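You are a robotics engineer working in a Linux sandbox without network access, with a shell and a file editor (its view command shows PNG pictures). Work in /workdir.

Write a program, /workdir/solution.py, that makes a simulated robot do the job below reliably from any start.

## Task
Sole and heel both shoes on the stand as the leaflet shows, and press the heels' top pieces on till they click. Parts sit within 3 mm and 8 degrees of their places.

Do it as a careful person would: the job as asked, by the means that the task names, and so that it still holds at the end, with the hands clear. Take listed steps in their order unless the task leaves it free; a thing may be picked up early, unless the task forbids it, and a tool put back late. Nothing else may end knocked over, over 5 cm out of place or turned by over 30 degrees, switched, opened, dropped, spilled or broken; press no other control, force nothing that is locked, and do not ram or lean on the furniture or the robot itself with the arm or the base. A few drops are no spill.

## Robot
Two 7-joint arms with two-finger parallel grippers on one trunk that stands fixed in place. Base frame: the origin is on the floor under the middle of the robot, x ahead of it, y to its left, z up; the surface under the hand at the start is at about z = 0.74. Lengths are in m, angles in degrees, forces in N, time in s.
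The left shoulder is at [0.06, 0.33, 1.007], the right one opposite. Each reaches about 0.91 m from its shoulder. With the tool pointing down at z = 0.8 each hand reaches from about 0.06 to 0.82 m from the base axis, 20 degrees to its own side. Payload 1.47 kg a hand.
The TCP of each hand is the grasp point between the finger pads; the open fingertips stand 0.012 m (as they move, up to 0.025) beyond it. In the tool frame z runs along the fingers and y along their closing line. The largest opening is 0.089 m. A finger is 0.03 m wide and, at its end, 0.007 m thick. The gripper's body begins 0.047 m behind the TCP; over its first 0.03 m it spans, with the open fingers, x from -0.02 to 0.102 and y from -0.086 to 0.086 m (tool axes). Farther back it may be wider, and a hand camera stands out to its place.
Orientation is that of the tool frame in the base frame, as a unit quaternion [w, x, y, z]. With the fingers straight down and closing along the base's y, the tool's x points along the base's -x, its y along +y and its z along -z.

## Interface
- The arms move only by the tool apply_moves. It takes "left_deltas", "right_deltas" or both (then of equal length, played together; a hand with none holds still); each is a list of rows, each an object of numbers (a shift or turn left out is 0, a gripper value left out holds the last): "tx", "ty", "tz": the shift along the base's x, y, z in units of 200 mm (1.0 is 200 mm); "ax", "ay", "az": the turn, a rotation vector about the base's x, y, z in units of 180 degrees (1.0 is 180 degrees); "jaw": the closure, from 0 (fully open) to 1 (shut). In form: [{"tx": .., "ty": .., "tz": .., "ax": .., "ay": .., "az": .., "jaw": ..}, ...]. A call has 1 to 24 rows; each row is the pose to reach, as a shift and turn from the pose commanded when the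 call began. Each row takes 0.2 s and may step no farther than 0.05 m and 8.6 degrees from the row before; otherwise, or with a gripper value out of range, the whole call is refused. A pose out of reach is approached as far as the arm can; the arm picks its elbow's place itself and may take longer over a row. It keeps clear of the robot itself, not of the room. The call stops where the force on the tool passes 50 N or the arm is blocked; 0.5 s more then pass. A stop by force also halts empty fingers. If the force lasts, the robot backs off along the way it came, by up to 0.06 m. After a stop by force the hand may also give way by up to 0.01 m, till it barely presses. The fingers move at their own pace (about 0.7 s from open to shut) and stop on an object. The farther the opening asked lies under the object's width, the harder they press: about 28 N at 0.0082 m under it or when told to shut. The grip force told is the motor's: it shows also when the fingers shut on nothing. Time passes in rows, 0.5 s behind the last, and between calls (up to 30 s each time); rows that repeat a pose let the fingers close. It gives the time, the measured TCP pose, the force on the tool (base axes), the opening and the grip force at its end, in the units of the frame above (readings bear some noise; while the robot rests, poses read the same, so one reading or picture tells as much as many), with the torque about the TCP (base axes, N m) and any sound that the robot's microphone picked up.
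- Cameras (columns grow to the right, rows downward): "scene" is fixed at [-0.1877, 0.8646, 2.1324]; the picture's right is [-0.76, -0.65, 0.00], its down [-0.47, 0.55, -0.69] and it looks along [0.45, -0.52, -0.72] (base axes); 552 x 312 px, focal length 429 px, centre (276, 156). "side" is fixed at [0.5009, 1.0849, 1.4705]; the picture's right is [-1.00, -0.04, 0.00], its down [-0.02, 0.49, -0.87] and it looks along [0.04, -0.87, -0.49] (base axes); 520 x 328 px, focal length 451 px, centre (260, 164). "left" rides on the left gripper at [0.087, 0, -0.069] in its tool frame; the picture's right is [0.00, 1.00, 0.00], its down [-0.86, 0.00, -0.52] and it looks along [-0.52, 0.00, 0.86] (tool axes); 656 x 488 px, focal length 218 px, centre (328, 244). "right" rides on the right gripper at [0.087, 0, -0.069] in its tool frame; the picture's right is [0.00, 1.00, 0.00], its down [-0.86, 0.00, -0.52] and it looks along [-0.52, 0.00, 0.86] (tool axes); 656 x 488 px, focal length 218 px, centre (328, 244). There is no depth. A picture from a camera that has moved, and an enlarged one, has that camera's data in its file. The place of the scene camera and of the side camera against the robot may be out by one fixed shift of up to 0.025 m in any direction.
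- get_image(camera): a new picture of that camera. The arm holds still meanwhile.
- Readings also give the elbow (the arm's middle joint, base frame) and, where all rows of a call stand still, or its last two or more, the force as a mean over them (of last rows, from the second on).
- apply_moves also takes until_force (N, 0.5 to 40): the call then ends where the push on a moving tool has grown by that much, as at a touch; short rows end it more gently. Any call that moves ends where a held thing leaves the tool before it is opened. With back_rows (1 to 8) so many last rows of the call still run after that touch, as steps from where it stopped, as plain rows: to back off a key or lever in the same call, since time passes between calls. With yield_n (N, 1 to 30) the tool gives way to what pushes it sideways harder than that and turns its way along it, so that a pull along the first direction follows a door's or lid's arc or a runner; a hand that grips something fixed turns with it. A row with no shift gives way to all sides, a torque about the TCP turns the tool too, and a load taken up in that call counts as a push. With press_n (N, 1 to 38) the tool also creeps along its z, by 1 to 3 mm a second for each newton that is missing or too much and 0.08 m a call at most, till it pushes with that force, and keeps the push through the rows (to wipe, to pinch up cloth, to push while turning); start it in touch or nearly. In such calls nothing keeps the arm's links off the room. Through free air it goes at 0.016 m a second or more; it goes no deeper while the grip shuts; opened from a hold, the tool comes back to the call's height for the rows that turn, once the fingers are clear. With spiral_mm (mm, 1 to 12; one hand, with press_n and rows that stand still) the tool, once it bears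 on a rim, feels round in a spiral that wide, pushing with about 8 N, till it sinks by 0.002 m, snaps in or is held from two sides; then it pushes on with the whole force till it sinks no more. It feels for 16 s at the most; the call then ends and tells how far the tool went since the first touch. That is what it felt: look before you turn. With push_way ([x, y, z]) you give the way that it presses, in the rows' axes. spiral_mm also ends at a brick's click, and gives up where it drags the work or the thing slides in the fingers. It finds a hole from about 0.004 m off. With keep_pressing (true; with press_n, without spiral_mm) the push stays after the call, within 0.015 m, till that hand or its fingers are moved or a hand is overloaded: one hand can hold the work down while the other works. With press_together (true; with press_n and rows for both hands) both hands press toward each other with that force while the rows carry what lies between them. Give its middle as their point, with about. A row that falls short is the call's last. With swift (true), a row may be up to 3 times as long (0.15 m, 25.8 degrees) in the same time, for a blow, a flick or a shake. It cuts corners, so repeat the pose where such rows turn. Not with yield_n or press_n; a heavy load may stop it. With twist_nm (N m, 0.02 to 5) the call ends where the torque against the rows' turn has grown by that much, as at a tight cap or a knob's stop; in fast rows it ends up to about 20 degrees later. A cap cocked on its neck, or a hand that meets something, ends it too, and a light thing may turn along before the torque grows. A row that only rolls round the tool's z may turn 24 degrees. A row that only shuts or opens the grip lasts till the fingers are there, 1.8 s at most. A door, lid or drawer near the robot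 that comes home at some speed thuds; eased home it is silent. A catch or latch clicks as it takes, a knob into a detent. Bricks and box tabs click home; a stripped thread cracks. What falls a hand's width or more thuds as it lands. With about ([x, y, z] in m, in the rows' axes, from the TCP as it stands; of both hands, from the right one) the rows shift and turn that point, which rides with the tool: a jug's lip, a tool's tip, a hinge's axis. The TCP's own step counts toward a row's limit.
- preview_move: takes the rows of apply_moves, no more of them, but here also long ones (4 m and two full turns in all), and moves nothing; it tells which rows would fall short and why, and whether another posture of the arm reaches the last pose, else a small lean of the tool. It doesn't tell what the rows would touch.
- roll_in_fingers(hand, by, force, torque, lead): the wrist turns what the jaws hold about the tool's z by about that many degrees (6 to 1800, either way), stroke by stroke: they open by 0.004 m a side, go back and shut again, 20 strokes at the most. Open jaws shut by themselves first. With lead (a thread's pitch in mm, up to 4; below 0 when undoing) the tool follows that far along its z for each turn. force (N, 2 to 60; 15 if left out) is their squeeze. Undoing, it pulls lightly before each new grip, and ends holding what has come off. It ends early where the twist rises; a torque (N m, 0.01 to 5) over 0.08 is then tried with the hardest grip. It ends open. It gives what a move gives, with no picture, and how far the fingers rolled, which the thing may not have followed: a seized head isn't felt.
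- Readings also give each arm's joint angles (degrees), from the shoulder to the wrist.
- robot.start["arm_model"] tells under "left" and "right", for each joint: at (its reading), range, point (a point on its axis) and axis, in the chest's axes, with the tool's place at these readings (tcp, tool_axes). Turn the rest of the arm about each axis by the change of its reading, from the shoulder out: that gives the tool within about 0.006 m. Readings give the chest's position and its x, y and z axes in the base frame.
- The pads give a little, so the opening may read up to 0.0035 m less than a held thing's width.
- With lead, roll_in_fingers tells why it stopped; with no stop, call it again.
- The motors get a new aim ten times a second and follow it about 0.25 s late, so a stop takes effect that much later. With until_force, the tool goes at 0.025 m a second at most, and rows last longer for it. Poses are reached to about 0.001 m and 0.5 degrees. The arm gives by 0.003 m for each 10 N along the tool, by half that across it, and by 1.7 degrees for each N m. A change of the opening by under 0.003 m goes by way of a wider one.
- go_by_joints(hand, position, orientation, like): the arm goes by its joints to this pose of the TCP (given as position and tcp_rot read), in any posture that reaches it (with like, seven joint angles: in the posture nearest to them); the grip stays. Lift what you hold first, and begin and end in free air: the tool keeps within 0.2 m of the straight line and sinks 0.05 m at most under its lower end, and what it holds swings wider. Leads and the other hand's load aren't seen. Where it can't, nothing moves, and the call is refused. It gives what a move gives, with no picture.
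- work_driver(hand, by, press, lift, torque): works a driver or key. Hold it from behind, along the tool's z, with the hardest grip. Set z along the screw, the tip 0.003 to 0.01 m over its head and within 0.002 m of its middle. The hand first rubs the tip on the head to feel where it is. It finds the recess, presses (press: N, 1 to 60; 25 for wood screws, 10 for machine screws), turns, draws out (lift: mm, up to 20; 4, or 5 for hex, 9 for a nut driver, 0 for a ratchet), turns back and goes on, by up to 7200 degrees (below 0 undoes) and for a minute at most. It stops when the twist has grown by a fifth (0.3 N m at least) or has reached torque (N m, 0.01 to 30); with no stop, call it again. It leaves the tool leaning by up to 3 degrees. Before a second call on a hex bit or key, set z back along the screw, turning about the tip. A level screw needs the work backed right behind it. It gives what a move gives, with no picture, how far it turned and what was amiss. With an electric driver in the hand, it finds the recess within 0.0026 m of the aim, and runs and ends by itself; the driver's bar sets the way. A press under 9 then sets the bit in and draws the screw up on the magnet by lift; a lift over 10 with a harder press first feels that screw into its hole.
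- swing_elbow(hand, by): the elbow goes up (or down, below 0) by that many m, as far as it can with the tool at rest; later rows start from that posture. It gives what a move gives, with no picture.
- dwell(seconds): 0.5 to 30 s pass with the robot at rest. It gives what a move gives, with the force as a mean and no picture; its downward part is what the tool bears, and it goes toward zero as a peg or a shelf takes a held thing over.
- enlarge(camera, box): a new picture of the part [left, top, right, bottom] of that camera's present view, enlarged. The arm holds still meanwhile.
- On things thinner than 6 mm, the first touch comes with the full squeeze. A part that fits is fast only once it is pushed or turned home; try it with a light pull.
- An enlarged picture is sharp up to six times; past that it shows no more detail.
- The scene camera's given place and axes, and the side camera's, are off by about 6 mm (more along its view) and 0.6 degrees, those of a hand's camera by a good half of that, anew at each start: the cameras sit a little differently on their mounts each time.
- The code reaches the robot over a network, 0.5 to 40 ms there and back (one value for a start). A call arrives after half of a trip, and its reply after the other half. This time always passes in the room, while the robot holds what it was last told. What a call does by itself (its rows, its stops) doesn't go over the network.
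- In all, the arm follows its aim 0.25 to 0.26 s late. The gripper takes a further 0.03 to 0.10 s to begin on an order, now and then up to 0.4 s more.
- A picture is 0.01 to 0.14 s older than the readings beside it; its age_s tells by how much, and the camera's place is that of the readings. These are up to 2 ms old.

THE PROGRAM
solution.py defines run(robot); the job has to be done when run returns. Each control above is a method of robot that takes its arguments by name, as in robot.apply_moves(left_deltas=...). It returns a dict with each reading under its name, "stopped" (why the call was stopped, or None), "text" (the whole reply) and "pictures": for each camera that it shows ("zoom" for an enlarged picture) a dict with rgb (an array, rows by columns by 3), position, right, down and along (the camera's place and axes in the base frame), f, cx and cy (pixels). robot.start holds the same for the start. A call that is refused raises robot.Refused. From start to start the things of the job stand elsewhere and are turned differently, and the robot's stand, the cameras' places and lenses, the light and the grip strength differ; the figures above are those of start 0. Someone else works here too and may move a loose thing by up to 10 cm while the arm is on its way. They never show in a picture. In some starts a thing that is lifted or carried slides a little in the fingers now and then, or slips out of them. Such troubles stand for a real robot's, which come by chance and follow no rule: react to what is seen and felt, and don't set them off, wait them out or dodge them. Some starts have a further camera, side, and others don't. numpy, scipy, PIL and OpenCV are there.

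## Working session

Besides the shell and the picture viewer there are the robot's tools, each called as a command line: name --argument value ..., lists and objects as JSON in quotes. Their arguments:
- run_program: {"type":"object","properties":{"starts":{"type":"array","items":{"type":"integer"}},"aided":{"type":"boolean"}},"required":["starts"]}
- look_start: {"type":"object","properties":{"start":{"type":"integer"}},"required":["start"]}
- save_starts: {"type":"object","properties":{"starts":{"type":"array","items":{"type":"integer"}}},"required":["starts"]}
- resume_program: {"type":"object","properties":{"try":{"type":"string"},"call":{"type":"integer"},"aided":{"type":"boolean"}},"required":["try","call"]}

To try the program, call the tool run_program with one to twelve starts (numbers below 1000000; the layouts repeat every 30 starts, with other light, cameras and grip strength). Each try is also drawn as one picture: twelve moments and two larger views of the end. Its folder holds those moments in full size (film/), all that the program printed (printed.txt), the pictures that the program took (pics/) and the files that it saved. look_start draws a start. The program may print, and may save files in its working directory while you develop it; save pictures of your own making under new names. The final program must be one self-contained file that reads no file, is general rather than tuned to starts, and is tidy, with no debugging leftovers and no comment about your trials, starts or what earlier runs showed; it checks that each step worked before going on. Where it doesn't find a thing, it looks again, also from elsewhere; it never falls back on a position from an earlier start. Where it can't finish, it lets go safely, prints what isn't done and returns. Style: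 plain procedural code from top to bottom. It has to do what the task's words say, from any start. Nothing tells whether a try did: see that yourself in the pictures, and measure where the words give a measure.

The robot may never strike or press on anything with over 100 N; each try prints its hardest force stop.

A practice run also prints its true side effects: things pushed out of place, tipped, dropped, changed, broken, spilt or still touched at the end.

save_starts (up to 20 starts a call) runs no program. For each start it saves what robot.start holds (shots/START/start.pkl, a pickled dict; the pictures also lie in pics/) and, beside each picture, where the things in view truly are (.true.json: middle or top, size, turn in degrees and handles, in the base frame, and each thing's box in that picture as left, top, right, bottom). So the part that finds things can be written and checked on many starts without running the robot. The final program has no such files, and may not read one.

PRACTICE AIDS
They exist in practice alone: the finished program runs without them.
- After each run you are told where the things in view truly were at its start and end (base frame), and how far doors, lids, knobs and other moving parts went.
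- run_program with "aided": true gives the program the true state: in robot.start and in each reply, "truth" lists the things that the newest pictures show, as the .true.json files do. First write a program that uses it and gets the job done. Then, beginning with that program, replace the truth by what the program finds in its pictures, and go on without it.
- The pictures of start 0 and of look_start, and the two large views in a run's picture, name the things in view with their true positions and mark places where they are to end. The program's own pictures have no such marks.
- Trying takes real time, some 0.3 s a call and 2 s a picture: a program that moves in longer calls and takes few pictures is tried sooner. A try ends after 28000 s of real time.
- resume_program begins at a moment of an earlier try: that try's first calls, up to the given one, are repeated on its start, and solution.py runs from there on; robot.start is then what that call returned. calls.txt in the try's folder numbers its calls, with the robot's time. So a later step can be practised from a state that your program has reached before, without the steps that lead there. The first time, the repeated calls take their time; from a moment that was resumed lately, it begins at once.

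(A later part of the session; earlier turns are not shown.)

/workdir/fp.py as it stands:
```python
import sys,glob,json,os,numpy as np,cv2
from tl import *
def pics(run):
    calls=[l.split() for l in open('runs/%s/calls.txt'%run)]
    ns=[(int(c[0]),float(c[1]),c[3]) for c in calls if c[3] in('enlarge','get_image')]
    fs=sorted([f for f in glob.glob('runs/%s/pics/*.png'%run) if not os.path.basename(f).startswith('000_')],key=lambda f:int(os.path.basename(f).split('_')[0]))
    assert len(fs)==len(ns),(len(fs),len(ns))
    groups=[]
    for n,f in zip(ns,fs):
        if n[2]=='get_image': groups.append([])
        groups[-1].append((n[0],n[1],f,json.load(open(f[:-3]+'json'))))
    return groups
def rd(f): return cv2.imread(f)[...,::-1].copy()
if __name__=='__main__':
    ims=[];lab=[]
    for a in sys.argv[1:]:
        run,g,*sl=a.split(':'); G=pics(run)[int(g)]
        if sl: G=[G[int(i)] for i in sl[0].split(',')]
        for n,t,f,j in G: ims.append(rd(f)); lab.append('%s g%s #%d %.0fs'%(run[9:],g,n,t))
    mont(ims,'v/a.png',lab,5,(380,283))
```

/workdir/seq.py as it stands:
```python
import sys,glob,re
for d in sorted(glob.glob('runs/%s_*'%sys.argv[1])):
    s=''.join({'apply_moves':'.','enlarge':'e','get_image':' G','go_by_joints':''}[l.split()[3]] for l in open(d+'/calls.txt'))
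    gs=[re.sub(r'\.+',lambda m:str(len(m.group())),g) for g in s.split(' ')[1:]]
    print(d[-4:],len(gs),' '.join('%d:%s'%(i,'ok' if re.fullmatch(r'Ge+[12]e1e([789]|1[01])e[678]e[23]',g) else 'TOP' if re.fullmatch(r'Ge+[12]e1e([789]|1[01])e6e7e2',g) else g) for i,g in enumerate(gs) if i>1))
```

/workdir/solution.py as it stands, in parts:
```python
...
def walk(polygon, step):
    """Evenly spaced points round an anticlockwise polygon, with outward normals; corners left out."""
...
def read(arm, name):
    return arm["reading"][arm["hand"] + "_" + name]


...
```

View /workdir/v/b.png

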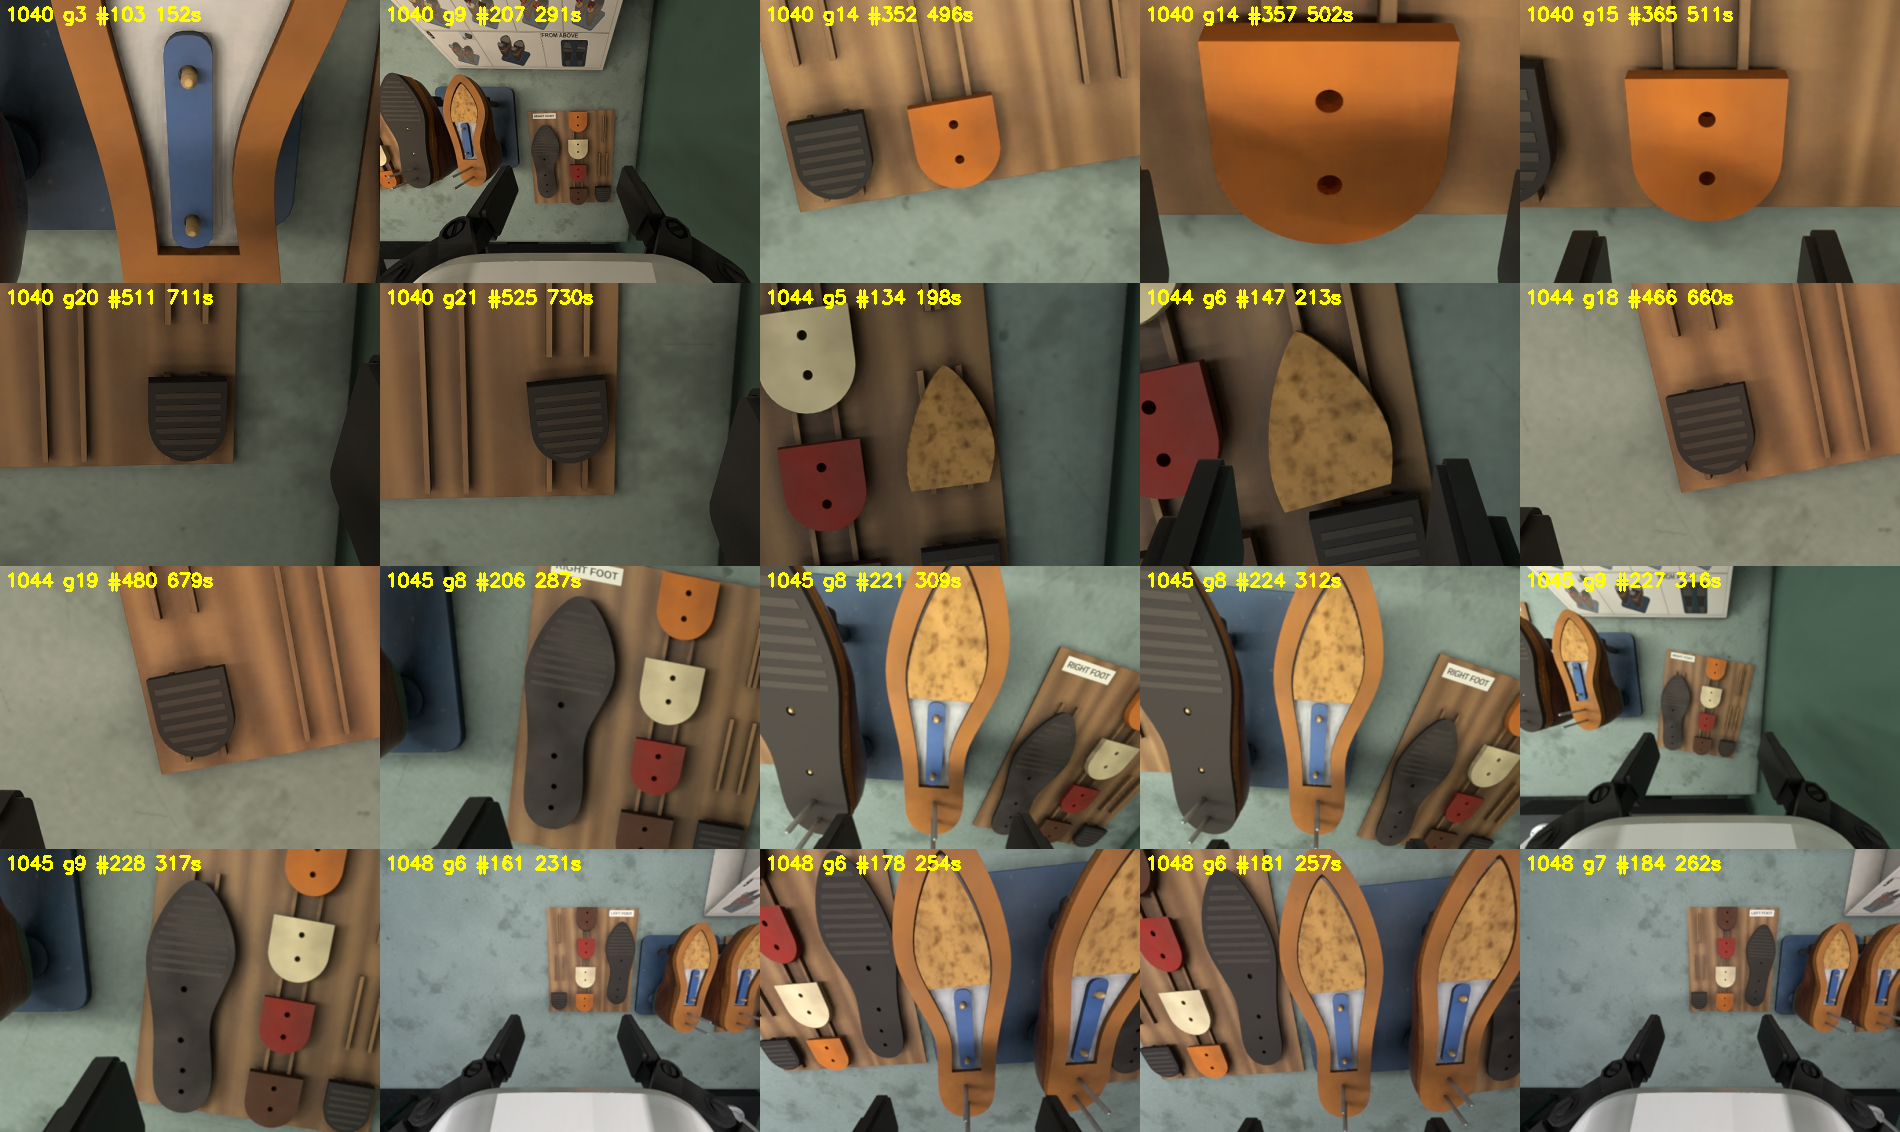

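View /workdir/v/a.png

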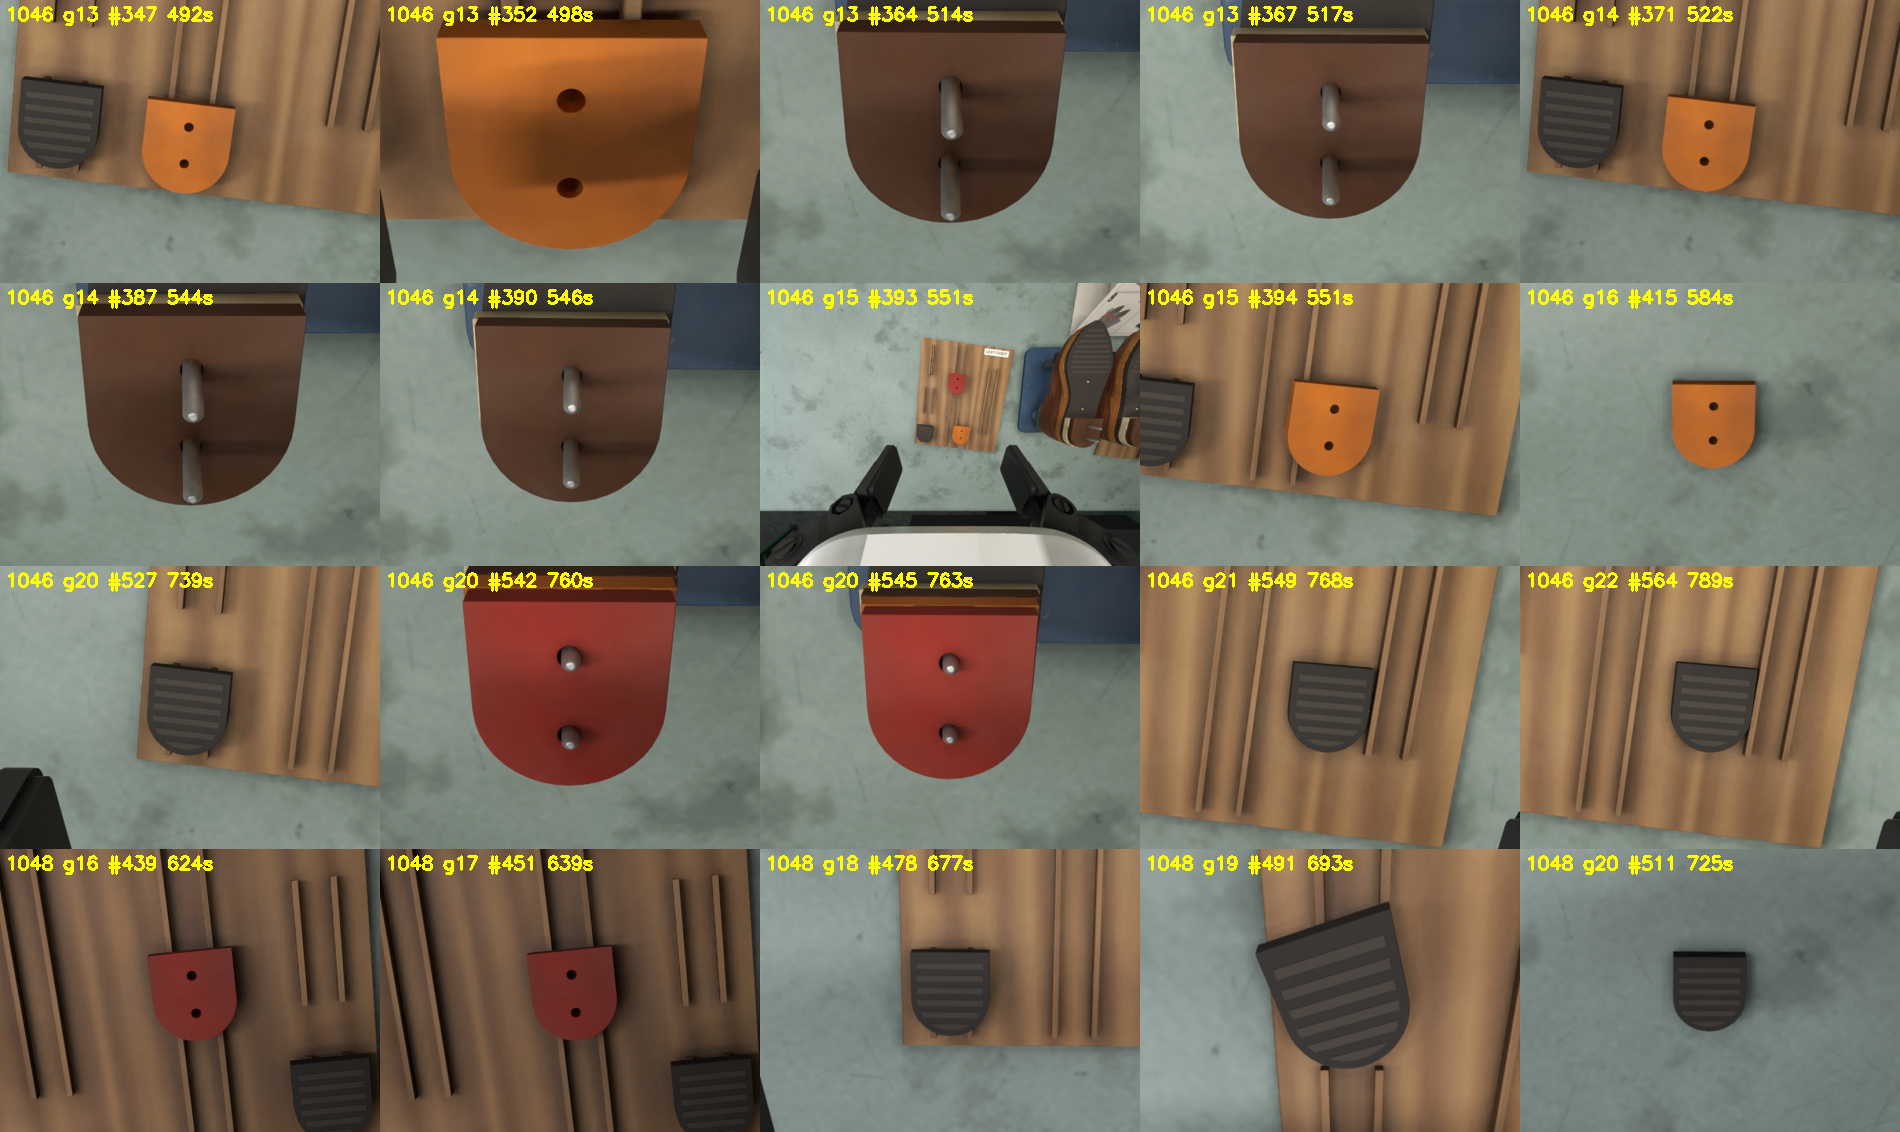

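```bash
cd /workdir; cmp solution.py runs/043_start1040/solution.py && echo same; python3 - <<'E'
import ast,re
s=open('solution.py').read(); t=ast.parse(s)
used={n.id for n in ast.walk(t) if isinstance(n,ast.Name) and isinstance(n.ctx,ast.Load)}
top=[n.name for n in t.body if isinstance(n,ast.FunctionDef)]+[x.id for n in t.body if isinstance(n,ast.Assign) for tg in n.targets for x in ast.walk(tg) if isinstance(x,ast.Name)]
print('unused top',[n for n in top if n not in used])
for f in t.body:
    if isinstance(f,ast.FunctionDef):
        L={n.id for n in ast.walk(f) if isinstance(n,ast.Name) and isinstance(n.ctx,ast.Load)}
        S={n.id for n in ast.walk(f) if isinstance(n,ast.Name) and isinstance(n.ctx,ast.Store)}|{a.arg for a in f.args.args}
        if S-L-{'_'}: print(f.name,S-L-{'_'})
print(len(s.splitlines()),max(map(len,s.splitlines())))
E
grep -n -i -E "open\(|pickle|truth|print\(|debug|trial|import " solution.py; sed -n '/^def fit_part/,$p' solution.py
```

```text
same
unused top ['run']
1218 119
7:import itertools
9:import cv2
10:import numpy as np
11:from scipy.interpolate import CubicSpline
12:from scipy.spatial import cKDTree
13:from scipy.spatial.transform import Rotation
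1215:            print("Not done:", ", ".join(f"{arm['hand']} {name}" for arm, name in to_do))
1218:    print("Both shoes are soled and heeled.")
def fit_part(arm, shape):
    """Brings one part to its seat on the shoe. Tells whether it is there.

    A part that lies awkwardly, as after a slip, is first laid on the bare table and taken anew.
    """
    lookouts, misled, failed, pushes_left, arm["clicked"] = PART_LOOKOUTS, [], [], 3, False
    for _ in range(20):
        share, face, placed = find_part(arm, shape, lookouts, misled)
        if pushes_left and share < (0.72 if misled else 0.45):
            push_over(arm, shape)
            misled, pushes_left = [], pushes_left - 1
            continue
        if share < 0.45:
            return False
        turning = turning_grip(arm, face, placed)
        grip = turning or choose_grip(arm, face, placed, failed)
        share, face, placed = close_in(arm, shape, face, placed, grip) if grip else (0, face, placed)
        if not share:
            misled.append(placed)
            continue
        tool = pick(arm, face, placed, grip)
        if tool is None:
            failed.append(grip)
            continue
        misled, failed = [], []
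        if is_holding(arm) and can_fit(arm, face, placed, grip):
            place(arm, shape, np.linalg.inv(tool) @ placed)
            if not is_holding(arm) and finish(arm, shape):
                return True
        lookouts = PART_LOOKOUTS[::-1] if is_holding(arm) else PART_LOOKOUTS
        if is_holding(arm) and turning and face["upside_down"]:
            turn_over(arm, shape)
        if is_holding(arm):
            lay_aside(arm, face, grip)
    return False


def make_arm(robot, hand, reading):
    start = robot.start
    arm = {"robot": robot, "reading": reading, "hand": hand, "side": 1 if hand == "left" else -1,
           "clicked": False, "shapes": make_shapes(hand), "mount": np.zeros(6),
           "gains": white_balance(start["pictures"][hand]),
           "shoe": pose((0.57, 0, TABLE_Z + SHOE_HEIGHT)),
           "shoulder": np.add(start["chest position"], start["arm_model"][hand]["point"][0])}
    arm["aim"] = tool_of(arm)
    arm["camera"] = np.linalg.inv(arm["aim"]) @ camera_of(start["pictures"][hand])
    return arm


def run(robot):
    reading = dict(robot.start)
    arms = [make_arm(robot, hand, reading) for hand in HANDS]
    for arm in arms:
        turn_camera_ahead(arm)
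    stand_off(arms[1])
    to_do = [(arm, name) for name in ("shoe",) + STEPS for arm in arms]
    while to_do:
        arm, name = to_do[0]
        done = find_shoe(arm) if name == "shoe" else fit_part(arm, arm["shapes"][name])
        stand_off(arm)
        if not done:
            print("Not done:", ", ".join(f"{arm['hand']} {name}" for arm, name in to_do))
            return
        to_do.pop(0)
    print("Both shoes are soled and heeled.")
```

run_program --starts '[1050,1052,1054,1056,1058,1061,1063,1065,1067,1069]'

```text
start 1050: the program ran to its end; ended at 750 s after 533 calls; force stops 0; side effects: none; picture: runs/044_start1050/film.png
truly, at the start (base frame, m): blue shank middle [0.71, -0.46, 0.757], turned 15.0 degrees; right-foot cork filler middle [0.602, -0.489, 0.757], turned 15.0 degrees; right-foot treaded outsole middle [0.561, -0.311, 0.758], turned 15.0 degrees; cream heel lift middle [0.631, -0.397, 0.758], turned 15.0 degrees; brown heel lift middle [0.473, -0.439, 0.758], turned 15.0 degrees; orange heel lift middle [0.712, -0.376, 0.758], turned 15.0 degrees; red heel lift middle [0.554, -0.418, 0.758], turned 15.0 degrees; blue shank middle [0.757, 0.327, 0.757], turned 3.0 degrees; left-foot cork filler middle [0.646, 0.322, 0.757], turned 3.0 degrees; left-foot treaded outsole middle [0.661, 0.14, 0.758], turned 3.0 degrees; cream heel lift middle [0.619, 0.24, 0.758], turned 3.0 degrees; brown heel lift middle [0.784, 0.248, 0.758], turned 3.0 degrees; orange heel lift middle [0.539, 0.236, 0.758], turned 3.0 degrees; red heel lift middle [0.704, 0.244, 0.758], turned 3.0 degrees; black heel top piece middle [0.499, -0.516, 0.759], turned 15.0 degrees; black heel top piece middle [0.54, 0.317, 0.759], turned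 3.0 degrees
truly, at the end (base frame, m): blue shank middle [0.612, -0.141, 0.868], turned 1.0 degrees; right-foot cork filler middle [0.692, -0.145, 0.868], turned -1.0 degrees; right-foot treaded outsole middle [0.625, -0.145, 0.875], turned 0.0 degrees; cream heel lift middle [0.536, -0.145, 0.884], turned 0.0 degrees; brown heel lift middle [0.537, -0.145, 0.893], turned 0.0 degrees; orange heel lift middle [0.538, -0.145, 0.902], turned 0.0 degrees; red heel lift middle [0.539, -0.145, 0.911], turned 0.0 degrees; blue shank middle [0.612, -0.029, 0.868], turned 0.0 degrees; left-foot cork filler middle [0.692, -0.025, 0.868], turned 1.0 degrees; left-foot treaded outsole middle [0.625, -0.025, 0.875], turned 0.0 degrees; cream heel lift middle [0.536, -0.025, 0.884], turned 0.0 degrees; brown heel lift middle [0.537, -0.025, 0.893], turned 0.0 degrees; orange heel lift middle [0.538, -0.025, 0.902], turned 0.0 degrees; red heel lift middle [0.539, -0.025, 0.911], turned 0.0 degrees; black heel top piece middle [0.539, -0.145, 0.921], turned 0.0 degrees; black heel top piece middle [0.539, -0.025, 0.921], turned 0.0 degrees
Both shoes are soled and heeled.

start 1052: the program ran to its end; ended at 923 s after 664 calls; force stops 0; side effects: none; picture: runs/044_start1052/film.png
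truly, at the start (base frame, m): blue shank middle [0.783, -0.364, 0.757], turned 6.0 degrees; right-foot cork filler middle [0.672, -0.375, 0.757], turned 6.0 degrees; right-foot treaded outsole middle [0.66, -0.193, 0.758], turned 6.0 degrees; cream heel lift middle [0.715, -0.289, 0.758], turned 6.0 degrees; brown heel lift middle [0.553, -0.306, 0.758], turned 6.0 degrees; orange heel lift middle [0.798, -0.281, 0.758], turned 6.0 degrees; red heel lift middle [0.636, -0.297, 0.758], turned 6.0 degrees; blue shank middle [0.727, 0.41, 0.757], turned 2.0 degrees; left-foot cork filler middle [0.615, 0.406, 0.757], turned 2.0 degrees; left-foot treaded outsole middle [0.629, 0.224, 0.758], turned 2.0 degrees; cream heel lift middle [0.588, 0.324, 0.758], turned 2.0 degrees; brown heel lift middle [0.753, 0.33, 0.758], turned 2.0 degrees; orange heel lift middle [0.508, 0.32, 0.758], turned 2.0 degrees; red heel lift middle [0.673, 0.327, 0.758], turned 2.0 degrees; black heel top piece middle [0.567, -0.386, 0.759], turned 6.0 degrees; black heel top piece middle [0.509, 0.401, 0.759], turned 2.0 degrees
truly, at the end (base frame, m): blue shank middle [0.712, -0.041, 0.868], turned 0.0 degrees; right-foot cork filler middle [0.793, -0.045, 0.868], turned -1.0 degrees; right-foot treaded outsole middle [0.725, -0.045, 0.875], turned 0.0 degrees; cream heel lift middle [0.636, -0.045, 0.884], turned 0.0 degrees; brown heel lift middle [0.636, -0.045, 0.893], turned 0.0 degrees; orange heel lift middle [0.67, -0.103, 0.756], turned 0.0 degrees; red heel lift middle [0.636, -0.297, 0.758], turned 6.0 degrees; blue shank middle [0.712, 0.071, 0.868], turned 0.0 degrees; left-foot cork filler middle [0.792, 0.075, 0.868], turned 0.0 degrees; left-foot treaded outsole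 middle [0.725, 0.075, 0.875], turned -1.0 degrees; cream heel lift middle [0.636, 0.075, 0.884], turned 0.0 degrees; brown heel lift middle [0.637, 0.075, 0.893], turned 0.0 degrees; orange heel lift middle [0.637, 0.075, 0.902], turned 0.0 degrees; red heel lift middle [0.673, 0.327, 0.758], turned 2.0 degrees; black heel top piece middle [0.567, -0.386, 0.759], turned 6.0 degrees; black heel top piece middle [0.509, 0.401, 0.759], turned 2.0 degrees
Not done: right orange lift, left red lift, right red lift, left top piece, right top piece

start 1054: the program ran to its end; ended at 765 s after 542 calls; force stops 0; side effects: none; picture: runs/044_start1054/film.png
truly, at the start (base frame, m): blue shank middle [0.641, -0.464, 0.757], turned 1.0 degrees; right-foot cork filler middle [0.53, -0.467, 0.757], turned 1.0 degrees; right-foot treaded outsole middle [0.532, -0.284, 0.758], turned 1.0 degrees; cream heel lift middle [0.58, -0.384, 0.758], turned 1.0 degrees; brown heel lift middle [0.416, -0.388, 0.758], turned 1.0 degrees; orange heel lift middle [0.663, -0.382, 0.758], turned 1.0 degrees; red heel lift middle [0.5, -0.386, 0.758], turned 1.0 degrees; blue shank middle [0.669, 0.297, 0.757], turned -4.0 degrees; left-foot cork filler middle [0.557, 0.305, 0.757], turned -4.0 degrees; left-foot treaded outsole middle [0.552, 0.122, 0.758], turned -4.0 degrees; cream heel lift middle [0.522, 0.225, 0.758], turned -4.0 degrees; brown heel lift middle [0.686, 0.215, 0.758], turned -4.0 degrees; orange heel lift middle [0.442, 0.231, 0.758], turned -4.0 degrees; red heel lift middle [0.606, 0.22, 0.758], turned -4.0 degrees; black heel top piece middle [0.424, -0.469, 0.759], turned 1.0 degrees; black heel top piece middle [0.451, 0.311,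 0.759], turned -4.0 degrees
truly, at the end (base frame, m): blue shank middle [0.612, -0.141, 0.868], turned 0.0 degrees; right-foot cork filler middle [0.691, -0.145, 0.868], turned -1.0 degrees; right-foot treaded outsole middle [0.625, -0.145, 0.875], turned 0.0 degrees; cream heel lift middle [0.536, -0.145, 0.884], turned 0.0 degrees; brown heel lift middle [0.536, -0.145, 0.893], turned 0.0 degrees; orange heel lift middle [0.538, -0.145, 0.902], turned 0.0 degrees; red heel lift middle [0.539, -0.145, 0.911], turned 0.0 degrees; blue shank middle [0.612, -0.029, 0.868], turned 0.0 degrees; left-foot cork filler middle [0.691, -0.025, 0.868], turned 0.0 degrees; left-foot treaded outsole middle [0.625, -0.025, 0.875], turned 0.0 degrees; cream heel lift middle [0.536, -0.025, 0.884], turned 0.0 degrees; brown heel lift middle [0.536, -0.025, 0.893], turned 0.0 degrees; orange heel lift middle [0.538, -0.025, 0.902], turned 0.0 degrees; red heel lift middle [0.538, -0.025, 0.911], turned 0.0 degrees; black heel top piece middle [0.539, -0.145, 0.921], turned 0.0 degrees; black heel top piece middle [0.539, -0.025, 0.921], turned 0.0 degrees
Both shoes are soled and heeled.

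start 1056: the program ran to its end; ended at 712 s after 508 calls; force stops 0; side effects: none; picture: runs/044_start1056/film.png
truly, at the start (base frame, m): blue shank middle [0.708, -0.517, 0.757], turned -10.0 degrees; right-foot cork filler middle [0.598, -0.499, 0.757], turned -10.0 degrees; right-foot treaded outsole middle [0.635, -0.319, 0.758], turned -10.0 degrees; cream heel lift middle [0.662, -0.427, 0.758], turned -10.0 degrees; brown heel lift middle [0.501, -0.4, 0.758], turned -10.0 degrees; orange heel lift middle [0.745, -0.442, 0.758], turned -10.0 degrees; red heel lift middle [0.584, -0.414, 0.758], turned -10.0 degrees; blue shank middle [0.793, 0.328, 0.757], turned 5.0 degrees; left-foot cork filler middle [0.682, 0.318, 0.757], turned 5.0 degrees; left-foot treaded outsole middle [0.705, 0.136, 0.758], turned 5.0 degrees; cream heel lift middle [0.659, 0.234, 0.758], turned 5.0 degrees; brown heel lift middle [0.823, 0.249, 0.758], turned 5.0 degrees; orange heel lift middle [0.579, 0.226, 0.758], turned 5.0 degrees; red heel lift middle [0.743, 0.242, 0.758], turned 5.0 degrees; black heel top piece middle [0.493, -0.48, 0.759], turned -10.0 degrees; black heel top piece middle [0.576, 0.308, 0.759], turned 5.0 degrees
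truly, at the end (base frame, m): blue shank middle [0.662, -0.141, 0.868], turned 0.0 degrees; right-foot cork filler middle [0.742, -0.145, 0.868], turned 1.0 degrees; right-foot treaded outsole middle [0.675, -0.145, 0.875], turned 0.0 degrees; cream heel lift middle [0.586, -0.145, 0.884], turned 0.0 degrees; brown heel lift middle [0.587, -0.145, 0.893], turned 0.0 degrees; orange heel lift middle [0.588, -0.145, 0.902], turned 0.0 degrees; red heel lift middle [0.589, -0.145, 0.911], turned 0.0 degrees; blue shank middle [0.662, -0.029, 0.868], turned 0.0 degrees; left-foot cork filler middle [0.742, -0.024, 0.868], turned 1.0 degrees; left-foot treaded outsole middle [0.675, -0.024, 0.875], turned 0.0 degrees; cream heel lift middle [0.586, -0.024, 0.884], turned 0.0 degrees; brown heel lift middle [0.587, -0.025, 0.893], turned 0.0 degrees; orange heel lift middle [0.588, -0.025, 0.902], turned 0.0 degrees; red heel lift middle [0.589, -0.024, 0.911], turned 0.0 degrees; black heel top piece middle [0.589, -0.145, 0.921], turned 0.0 degrees; black heel top piece middle [0.589, -0.025, 0.921], turned 0.0 degrees
Both shoes are soled and heeled.

start 1058: the program ran to its end; ended at 792 s after 617 calls; force stops 0; side effects: none; picture: runs/044_start1058/film.png
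truly, at the start (base frame, m): blue shank middle [0.696, -0.355, 0.757], turned 11.0 degrees; right-foot cork filler middle [0.587, -0.376, 0.757], turned 11.0 degrees; right-foot treaded outsole middle [0.559, -0.195, 0.758], turned 11.0 degrees; cream heel lift middle [0.622, -0.287, 0.758], turned 11.0 degrees; brown heel lift middle [0.462, -0.317, 0.758], turned 11.0 degrees; orange heel lift middle [0.705, -0.271, 0.758], turned 11.0 degrees; red heel lift middle [0.544, -0.302, 0.758], turned 11.0 degrees; blue shank middle [0.802, 0.413, 0.757], turned 1.0 degrees; left-foot cork filler middle [0.691, 0.411, 0.757], turned 1.0 degrees; left-foot treaded outsole middle [0.7, 0.228, 0.758], turned 1.0 degrees; cream heel lift middle [0.662, 0.33, 0.758], turned 1.0 degrees; brown heel lift middle [0.826, 0.332, 0.758], turned 1.0 degrees; orange heel lift middle [0.581, 0.328, 0.758], turned 1.0 degrees; red heel lift middle [0.746, 0.331, 0.758], turned 1.0 degrees; black heel top piece middle [0.482, -0.396, 0.759], turned 11.0 degrees; black heel top piece middle [0.585, 0.41, 0.759], turned 1.0 degrees
truly, at the end (base frame, m): right-foot cork filler middle [0.692, -0.045, 0.868], turned 0.0 degrees; right-foot treaded outsole middle [0.625, -0.045, 0.875], turned 0.0 degrees; cream heel lift middle [0.536, -0.045, 0.884], turned 0.0 degrees; brown heel lift middle [0.537, -0.045, 0.893], turned 0.0 degrees; orange heel lift middle [0.766, -0.243, 0.744], turned 0.0 degrees; red heel lift middle [0.544, -0.302, 0.758], turned 11.0 degrees; blue shank middle [0.612, 0.071, 0.868], turned 0.0 degrees; left-foot cork filler middle [0.692, 0.075, 0.868], turned 0.0 degrees; left-foot treaded outsole middle [0.625, 0.075, 0.875], turned 0.0 degrees; cream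 heel lift middle [0.536, 0.075, 0.884], turned 0.0 degrees; brown heel lift middle [0.537, 0.075, 0.893], turned 0.0 degrees; orange heel lift middle [0.538, 0.075, 0.902], turned 0.0 degrees; red heel lift middle [0.746, 0.331, 0.758], turned 1.0 degrees; black heel top piece middle [0.482, -0.396, 0.759], turned 11.0 degrees; black heel top piece middle [0.585, 0.409, 0.759], turned 1.0 degrees; right-foot parts board middle [0.58, -0.276, 0.747], turned -79.0 degrees
Not done: right orange lift, left red lift, right red lift, left top piece, right top piece

start 1061: the program ran to its end; ended at 782 s after 565 calls; force stops 0; side effects: none; picture: runs/044_start1061/film.png
truly, at the start (base frame, m): blue shank middle [0.633, -0.414, 0.757], turned -15.0 degrees; right-foot cork filler middle [0.526, -0.385, 0.757], turned -15.0 degrees; right-foot treaded outsole middle [0.58, -0.211, 0.758], turned -15.0 degrees; cream heel lift middle [0.597, -0.32, 0.758], turned -15.0 degrees; brown heel lift middle [0.439, -0.277, 0.758], turned -15.0 degrees; orange heel lift middle [0.678, -0.343, 0.758], turned -15.0 degrees; red heel lift middle [0.52, -0.299, 0.758], turned -15.0 degrees; blue shank middle [0.702, 0.448, 0.757], turned 11.0 degrees; left-foot cork filler middle [0.593, 0.428, 0.757], turned 11.0 degrees; left-foot treaded outsole middle [0.633, 0.249, 0.758], turned 11.0 degrees; cream heel lift middle [0.578, 0.342, 0.758], turned 11.0 degrees; brown heel lift middle [0.74, 0.373, 0.758], turned 11.0 degrees; orange heel lift middle [0.499, 0.327, 0.758], turned 11.0 degrees; red heel lift middle [0.661, 0.358, 0.758], turned 11.0 degrees; black heel top piece middle [0.423, -0.357, 0.759], turned -15.0 degrees; black heel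 top piece middle [0.489, 0.408, 0.759], turned 11.0 degrees
truly, at the end (base frame, m): blue shank middle [0.612, -0.041, 0.868], turned 0.0 degrees; right-foot cork filler middle [0.692, -0.045, 0.868], turned -1.0 degrees; right-foot treaded outsole middle [0.625, -0.045, 0.875], turned 0.0 degrees; cream heel lift middle [0.536, -0.045, 0.884], turned 0.0 degrees; brown heel lift middle [0.537, -0.045, 0.893], turned 0.0 degrees; orange heel lift middle [0.538, -0.045, 0.902], turned 0.0 degrees; red heel lift middle [0.539, -0.045, 0.911], turned 0.0 degrees; blue shank middle [0.612, 0.071, 0.868], turned 0.0 degrees; left-foot cork filler middle [0.692, 0.075, 0.868], turned 0.0 degrees; left-foot treaded outsole middle [0.625, 0.075, 0.875], turned 0.0 degrees; cream heel lift middle [0.536, 0.075, 0.884], turned 0.0 degrees; brown heel lift middle [0.537, 0.075, 0.893], turned 0.0 degrees; orange heel lift middle [0.537, 0.075, 0.902], turned 0.0 degrees; red heel lift middle [0.539, 0.075, 0.911], turned 0.0 degrees; black heel top piece middle [0.539, -0.045, 0.921], turned 0.0 degrees; black heel top piece middle [0.539, 0.075, 0.921], turned 0.0 degrees
Both shoes are soled and heeled.

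start 1063: the program ran to its end; ended at 769 s after 538 calls; force stops 0; side effects: none; picture: runs/044_start1063/film.png
truly, at the start (base frame, m): blue shank middle [0.582, -0.409, 0.757], turned -14.0 degrees; right-foot cork filler middle [0.474, -0.383, 0.757], turned -14.0 degrees; right-foot treaded outsole middle [0.523, -0.207, 0.758], turned -14.0 degrees; cream heel lift middle [0.543, -0.316, 0.758], turned -14.0 degrees; brown heel lift middle [0.384, -0.278, 0.758], turned -14.0 degrees; orange heel lift middle [0.624, -0.336, 0.758], turned -14.0 degrees; red heel lift middle [0.466, -0.298, 0.758], turned -14.0 degrees; blue shank middle [0.699, 0.425, 0.757], turned -4.0 degrees; left-foot cork filler middle [0.588, 0.434, 0.757], turned -4.0 degrees; left-foot treaded outsole middle [0.581, 0.251, 0.758], turned -4.0 degrees; cream heel lift middle [0.552, 0.355, 0.758], turned -4.0 degrees; brown heel lift middle [0.716, 0.343, 0.758], turned -4.0 degrees; orange heel lift middle [0.472, 0.361, 0.758], turned -4.0 degrees; red heel lift middle [0.636, 0.348, 0.758], turned -4.0 degrees; black heel top piece middle [0.371, -0.358, 0.759], turned -14.0 degrees; black heel top piece middle [0.482, 0.441, 0.759], turned -4.0 degrees
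truly, at the end (base frame, m): right-foot cork filler middle [0.691, -0.046, 0.868], turned -1.0 degrees; right-foot treaded outsole middle [0.625, -0.045, 0.875], turned 0.0 degrees; cream heel lift middle [0.536, -0.045, 0.884], turned 0.0 degrees; brown heel lift middle [0.537, -0.045, 0.893], turned 0.0 degrees; orange heel lift middle [0.538, -0.045, 0.902], turned 0.0 degrees; red heel lift middle [0.539, -0.045, 0.911], turned 0.0 degrees; blue shank middle [0.612, 0.071, 0.868], turned 0.0 degrees; left-foot cork filler middle [0.691, 0.075, 0.868], turned 0.0 degrees; left-foot treaded outsole middle [0.625, 0.076, 0.875], turned 0.0 degrees; cream heel lift middle [0.536, 0.075, 0.884], turned 0.0 degrees; brown heel lift middle [0.537, 0.075, 0.893], turned 0.0 degrees; orange heel lift middle [0.538, 0.075, 0.902], turned 0.0 degrees; red heel lift middle [0.539, 0.075, 0.911], turned 0.0 degrees; black heel top piece middle [0.539, -0.045, 0.921], turned 0.0 degrees; black heel top piece middle [0.539, 0.075, 0.921], turned 0.0 degrees; left-foot parts board middle [0.592, 0.333, 0.747], turned -94.0 degrees
Both shoes are soled and heeled.

start 1065: the program ran to its end; ended at 745 s after 527 calls; force stops 0; side effects: none; picture: runs/044_start1065/film.png
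truly, at the start (base frame, m): blue shank middle [0.751, -0.37, 0.757], turned 0.0 degrees; right-foot cork filler middle [0.64, -0.37, 0.757], turned 0.0 degrees; right-foot treaded outsole middle [0.647, -0.187, 0.758], turned 0.0 degrees; cream heel lift middle [0.691, -0.289, 0.758], turned 0.0 degrees; brown heel lift middle [0.528, -0.289, 0.758], turned 0.0 degrees; orange heel lift middle [0.775, -0.289, 0.758], turned 0.0 degrees; red heel lift middle [0.612, -0.289, 0.758], turned 0.0 degrees; blue shank middle [0.678, 0.418, 0.757], turned 10.0 degrees; left-foot cork filler middle [0.568, 0.4, 0.757], turned 10.0 degrees; left-foot treaded outsole middle [0.605, 0.221, 0.758], turned 10.0 degrees; cream heel lift middle [0.551, 0.315, 0.758], turned 10.0 degrees; brown heel lift middle [0.714, 0.342, 0.758], turned 10.0 degrees; orange heel lift middle [0.472, 0.301, 0.758], turned 10.0 degrees; red heel lift middle [0.635, 0.329, 0.758], turned 10.0 degrees; black heel top piece middle [0.534, -0.37, 0.759], turned 0.0 degrees; black heel top piece middle [0.463, 0.382, 0.759], turned 10.0 degrees
truly, at the end (base frame, m): right-foot cork filler middle [0.742, -0.045, 0.868], turned 0.0 degrees; right-foot treaded outsole middle [0.675, -0.045, 0.875], turned 0.0 degrees; cream heel lift middle [0.586, -0.045, 0.884], turned 0.0 degrees; brown heel lift middle [0.587, -0.045, 0.893], turned 0.0 degrees; orange heel lift middle [0.588, -0.045, 0.902], turned 0.0 degrees; red heel lift middle [0.589, -0.045, 0.911], turned 0.0 degrees; blue shank middle [0.662, 0.071, 0.868], turned 0.0 degrees; left-foot cork filler middle [0.742, 0.075, 0.868], turned 0.0 degrees; left-foot treaded outsole middle [0.675, 0.075, 0.875], turned 0.0 degrees; cream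 heel lift middle [0.586, 0.075, 0.884], turned 0.0 degrees; brown heel lift middle [0.587, 0.075, 0.893], turned 0.0 degrees; orange heel lift middle [0.588, 0.075, 0.902], turned -1.0 degrees; red heel lift middle [0.589, 0.075, 0.911], turned 0.0 degrees; black heel top piece middle [0.589, -0.045, 0.921], turned 0.0 degrees; black heel top piece middle [0.589, 0.075, 0.921], turned 0.0 degrees; left-foot parts board middle [0.596, 0.303, 0.747], turned -80.0 degrees
Both shoes are soled and heeled.

start 1067: the program ran to its end; ended at 747 s after 533 calls; force stops 0; side effects: none; picture: runs/044_start1067/film.png
truly, at the start (base frame, m): blue shank middle [0.74, -0.408, 0.757], turned 1.0 degrees; right-foot cork filler middle [0.629, -0.411, 0.757], turned 1.0 degrees; right-foot treaded outsole middle [0.631, -0.228, 0.758], turned 1.0 degrees; cream heel lift middle [0.678, -0.328, 0.758], turned 1.0 degrees; brown heel lift middle [0.515, -0.332, 0.758], turned 1.0 degrees; orange heel lift middle [0.762, -0.327, 0.758], turned 1.0 degrees; red heel lift middle [0.599, -0.33, 0.758], turned 1.0 degrees; blue shank middle [0.817, 0.38, 0.757], turned 5.0 degrees; left-foot cork filler middle [0.706, 0.371, 0.757], turned 5.0 degrees; left-foot treaded outsole middle [0.728, 0.189, 0.758], turned 5.0 degrees; cream heel lift middle [0.682, 0.287, 0.758], turned 5.0 degrees; brown heel lift middle [0.846, 0.301, 0.758], turned 5.0 degrees; orange heel lift middle [0.602, 0.28, 0.758], turned 5.0 degrees; red heel lift middle [0.767, 0.294, 0.758], turned 5.0 degrees; black heel top piece middle [0.522, -0.413, 0.759], turned 1.0 degrees; black heel top piece middle [0.6, 0.361, 0.759], turned 5.0 degrees
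truly, at the end (base frame, m): blue shank middle [0.662, -0.091, 0.868], turned 0.0 degrees; right-foot cork filler middle [0.742, -0.095, 0.868], turned -1.0 degrees; right-foot treaded outsole middle [0.675, -0.095, 0.875], turned 0.0 degrees; cream heel lift middle [0.586, -0.095, 0.884], turned 0.0 degrees; brown heel lift middle [0.587, -0.095, 0.893], turned 0.0 degrees; orange heel lift middle [0.588, -0.095, 0.902], turned 0.0 degrees; red heel lift middle [0.589, -0.094, 0.911], turned 0.0 degrees; blue shank middle [0.662, 0.021, 0.868], turned 0.0 degrees; left-foot cork filler middle [0.741, 0.026, 0.868], turned 1.0 degrees; left-foot treaded outsole middle [0.675, 0.025, 0.875], turned 0.0 degrees; cream heel lift middle [0.586, 0.025, 0.884], turned 0.0 degrees; brown heel lift middle [0.587, 0.025, 0.893], turned 0.0 degrees; orange heel lift middle [0.588, 0.026, 0.902], turned 0.0 degrees; red heel lift middle [0.589, 0.025, 0.911], turned 0.0 degrees; black heel top piece middle [0.589, -0.095, 0.921], turned 0.0 degrees; black heel top piece middle [0.589, 0.025, 0.921], turned 0.0 degrees
Both shoes are soled and heeled.

start 1069: the program ran to its end; ended at 729 s after 518 calls; force stops 0; side effects: none; picture: runs/044_start1069/film.png
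truly, at the start (base frame, m): blue shank middle [0.707, -0.464, 0.757], turned -4.0 degrees; right-foot cork filler middle [0.596, -0.457, 0.757], turned -4.0 degrees; right-foot treaded outsole middle [0.614, -0.275, 0.758], turned -4.0 degrees; cream heel lift middle [0.653, -0.379, 0.758], turned -4.0 degrees; brown heel lift middle [0.49, -0.369, 0.758], turned -4.0 degrees; orange heel lift middle [0.736, -0.385, 0.758], turned -4.0 degrees; red heel lift middle [0.573, -0.374, 0.758], turned -4.0 degrees; blue shank middle [0.793, 0.382, 0.757], turned -1.0 degrees; left-foot cork filler middle [0.682, 0.383, 0.757], turned -1.0 degrees; left-foot treaded outsole middle [0.686, 0.2, 0.758], turned -1.0 degrees; cream heel lift middle [0.65, 0.302, 0.758], turned -1.0 degrees; brown heel lift middle [0.815, 0.3, 0.758], turned -1.0 degrees; orange heel lift middle [0.57, 0.303, 0.758], turned -1.0 degrees; red heel lift middle [0.735, 0.301, 0.758], turned -1.0 degrees; black heel top piece middle [0.49, -0.45, 0.759], turned -4.0 degrees; black heel top piece middle [0.576, 0.384, 0.759], turned -1.0 degrees
truly, at the end (base frame, m): right-foot cork filler middle [0.741, -0.095, 0.868], turned -1.0 degrees; right-foot treaded outsole middle [0.675, -0.095, 0.875], turned 0.0 degrees; cream heel lift middle [0.586, -0.095, 0.884], turned 0.0 degrees; brown heel lift middle [0.587, -0.095, 0.893], turned 0.0 degrees; orange heel lift middle [0.588, -0.095, 0.902], turned 0.0 degrees; red heel lift middle [0.589, -0.094, 0.911], turned 0.0 degrees; blue shank middle [0.662, 0.021, 0.868], turned 0.0 degrees; left-foot cork filler middle [0.742, 0.025, 0.868], turned 0.0 degrees; left-foot treaded outsole middle [0.675, 0.025, 0.875], turned 0.0 degrees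; cream heel lift middle [0.586, 0.025, 0.884], turned 0.0 degrees; brown heel lift middle [0.587, 0.025, 0.893], turned 0.0 degrees; orange heel lift middle [0.587, 0.025, 0.902], turned 0.0 degrees; red heel lift middle [0.589, 0.026, 0.911], turned 0.0 degrees; black heel top piece middle [0.589, -0.095, 0.921], turned 0.0 degrees; black heel top piece middle [0.589, 0.025, 0.921], turned 0.0 degrees; right-foot parts board middle [0.614, -0.358, 0.747], turned -94.0 degrees
Both shoes are soled and heeled.
```

```bash
cd /workdir; python3 seq.py 044 | sed 's/ [0-9]*:ok//g'; cat t57.py | head -30; sed -n '/def setup/,/return/p' t50.py; head -12 t50.py
```

```text
1050 19 4:Ge2e1e11e10e3 5:Ge2e1e9e12e3 6:Ge1 17:TOP 18:TOP
1052 91 13:Ge2e1e10e2e2 14:Ge3e1e4 15:Ge3e1e4 16:Ge1 17:Ge1 18:Ge1 19:Ge1 20:Ge 21:G1 22:G1 23:G1 24:G1 25:G1 26:G1 27:G1 28:G1 29:G 30:Ge3e1e4 31:Ge3e1e4 32:Ge1 33:Ge1 34:Ge1 35:Ge1 36:Ge 37:G1 38:G1 39:G1 40:G1 41:G1 42:G1 43:G1 44:G1 45:G 46:Ge3e1e4 47:Ge3e1e4 48:Ge1 49:Ge1 50:Ge1 51:Ge1 52:Ge 53:G1 54:G1 55:G1 56:G1 57:G1 58:G1 59:G1 60:G1 61:G 62:Ge3e1e4 63:Ge3e1e4 64:Ge1 65:Ge1 66:Ge1 67:Ge1 68:Ge 69:G1 70:G1 71:G1 72:G3e1e4 73:Ge1 74:Ge1 75:Ge1 76:Ge1 77:Ge 78:G1 79:G1 80:G1 81:G3e1e4 82:Ge1 83:Ge1 84:Ge1 85:Ge1 86:Ge 87:G1 88:G1 89:G1 90:G1
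1054 18 4:Ge2e1e9e6e8e3 5:Ge2e1e9e10e3 6:Ge2e1e8e3e4e8e3 7:Ge2e1e8e4e8e3 15:Ge2e1e9e3e7e2 16:TOP 17:TOP
1056 19 6:Gee1 17:TOP 18:TOP
1058 94 6:Geee1 7:Ge2e1e6 9:Geee1 16:Ge2e1e6 17:Ge2 18:Ge 19:Ge1 20:Ge1 21:Ge1 22:Ge1 23:Ge 24:Ge1 25:G1 26:G1 27:G1 28:G1 29:G1 30:G1 31:G1 32:G7 33:Ge 34:Ge 35:Ge1 36:Ge1 37:Ge1 38:Ge1 39:Ge 40:Gee1 41:G1 42:G1 43:G1 44:G1 45:G1 46:G1 47:G1 48:G7 49:Ge 50:Ge 51:Ge1 52:Ge1 53:Ge1 54:Ge1 55:Ge 56:Ge1 57:G1 58:G1 59:G1 60:G1 61:G1 62:G1 63:G1 64:G7 65:Ge 66:Ge 67:Ge1 68:Ge1 69:Ge1 70:Ge1 71:Ge 72:Gee1 73:G1 74:G1 75:G1 76:Ge1 77:Ge1 78:Ge1 79:Ge1 80:Ge 81:Gee1 82:G1 83:G1 84:G1 85:Ge1 86:Ge1 87:Ge1 88:Ge1 89:Ge 90:Gee1 91:G1 92:G1 93:G1
1061 20 5:Ge2e1e9e10e3 15:Ge2e1e9e2e2 17:TOP 18:Ge2e1e6 19:TOP
1063 18 8:Ge2e1e9e3e7e3 11:Ge3e1e9e7e3 16:TOP 17:Ge3e1e9e7e7e2
1065 18 4:Ge2e1e9e10e3 10:Ge2e1e9e3e7e3 14:Ge2e1e9e3e7e2 16:TOP 17:TOP
1067 19 2:Ge3e1e9e6e3 3:Ge2e1e13e6e3 6:Geee1 11:Ge3e1e9e7e3 16:Ge1e1e11e3e7e2 17:TOP 18:TOP
1069 19 6:Geee1 17:TOP 18:TOP
# builds v/top.pkl: top-piece pictures with reference poses
import glob,os,re
from t50 import *
from multiprocessing import Pool
def setup2(run,h):
    st=pickle.load(open('shots/%s/start.pkl'%run.split('start')[1],'rb'))
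    cam=np.linalg.inv(toolr(st,h))@camera_of(st['pictures'][h]); gains=white_balance(st['pictures'][h])
    G=pics(run); mine=[g for g in G if g[0][2].endswith('_%s.png'%h)]
    def view(e,w):
        p=dict(e[3]); p['rgb']=rd(e[2]); return make_view(p,cam,w,gains)
    vs=[view(e,0.089) for e in [g for g in mine if len(g)>=8][0][-6:]]
    t=vs[2]['tool']
    P,m,s=fit(vs,np.zeros(6),SH[h]['shoe'],pose((t[0,3]+0.02,t[1,3],0.871)),(8,8,8,5,3,2,1,1,.7),(20,20,0.01,.03,.03,30),calibrate=True)
    return mine,view,P,m,cam,gains,s
def one(run):
    cv2.setNumThreads(1); out=[]
    for h in HANDS:
        mine,view,P,m,cam,gains,s=setup2(run,h); arm={'mount':m}; shape=SH[h]['top piece']; seat=P@shape['seat']
        if sorted(s)[1]<0.55: print('bad',run,h,s); continue
        g=mine[-1]; far=[e for e in g[1:] if np.allclose(e[3]['position'],g[0][3]['position'],atol=2e-3)]; far=far or g[1:2]; rest=g[1+len(far):]
        v=view(rest[1],0.062); t=v['tool']@pose((0,0,0.02)); t=shifted(t,z=-0.012)@pose((0,0,0.0133))
        T,sh=refine(arm,v,shape,pose(t[:3,3],yaw_of(t)))
        def add(kind,e,w,T,sh): out.append(dict(run=run,h=h,kind=kind,e=e,w=w,T=T,sh=sh,m=m,cam=cam,gains=gains))
        far and add('far',far[-1],0.089,T,sh); add('mid',rest[0],0.062,T,sh); add('near',rest[1],0.062,T,sh)
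        for e in rest[2:-2]:
            v=view(e,0.05); 
            if v['tool'][2,3]>0.972: continue
            add('hand',e,0.05,*best_fit(arm,v,shape,[v['tool']@centred(shape,np.linalg.inv(v['tool'])@shifted(seat,z=0.02))],(8,5,4,3,3,8)))
        for e in rest[-2:]: add('seat',e,0.089,*refine(arm,view(e,0.089),shape,seat))
    return out
def setup(run,h,shoe):
    st=pickle.load(open('shots/%s/start.pkl'%run.split('start')[1],'rb'))
    cam=np.linalg.inv(toolr(st,h))@camera_of(st['pictures'][h]); gains=white_balance(st['pictures'][h])
    G=pics(run)
    def view(e,w):
        p=dict(e[3]); p['rgb']=rd(e[2]); v=make_view(p,cam,w,gains); v['rgb']=p['rgb']; return v
import sys
from lg import *
from fp import pics, rd
exec(open('src/b_robot.py').read())
def note(*a): pass
def setup(run,h,shoe):
    st=pickle.load(open('shots/%s/start.pkl'%run.split('start')[1],'rb'))
    cam=np.linalg.inv(toolr(st,h))@camera_of(st['pictures'][h]); gains=white_balance(st['pictures'][h])
    G=pics(run)
    def view(e,w):
        p=dict(e[3]); p['rgb']=rd(e[2]); v=make_view(p,cam,w,gains); v['rgb']=p['rgb']; return v
    vs=[view(e,0.089) for e in G[HANDS.index(h)][-6:]]
```

save_starts --starts '[1052,1058]'

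```text
shots/1052: start.pkl, pics/000_scene.true.json, pics/000_right.true.json, pics/000_left.true.json, pics/000_side.true.json
shots/1058: start.pkl, pics/000_scene.true.json, pics/000_right.true.json, pics/000_left.true.json, pics/000_side.true.json
```

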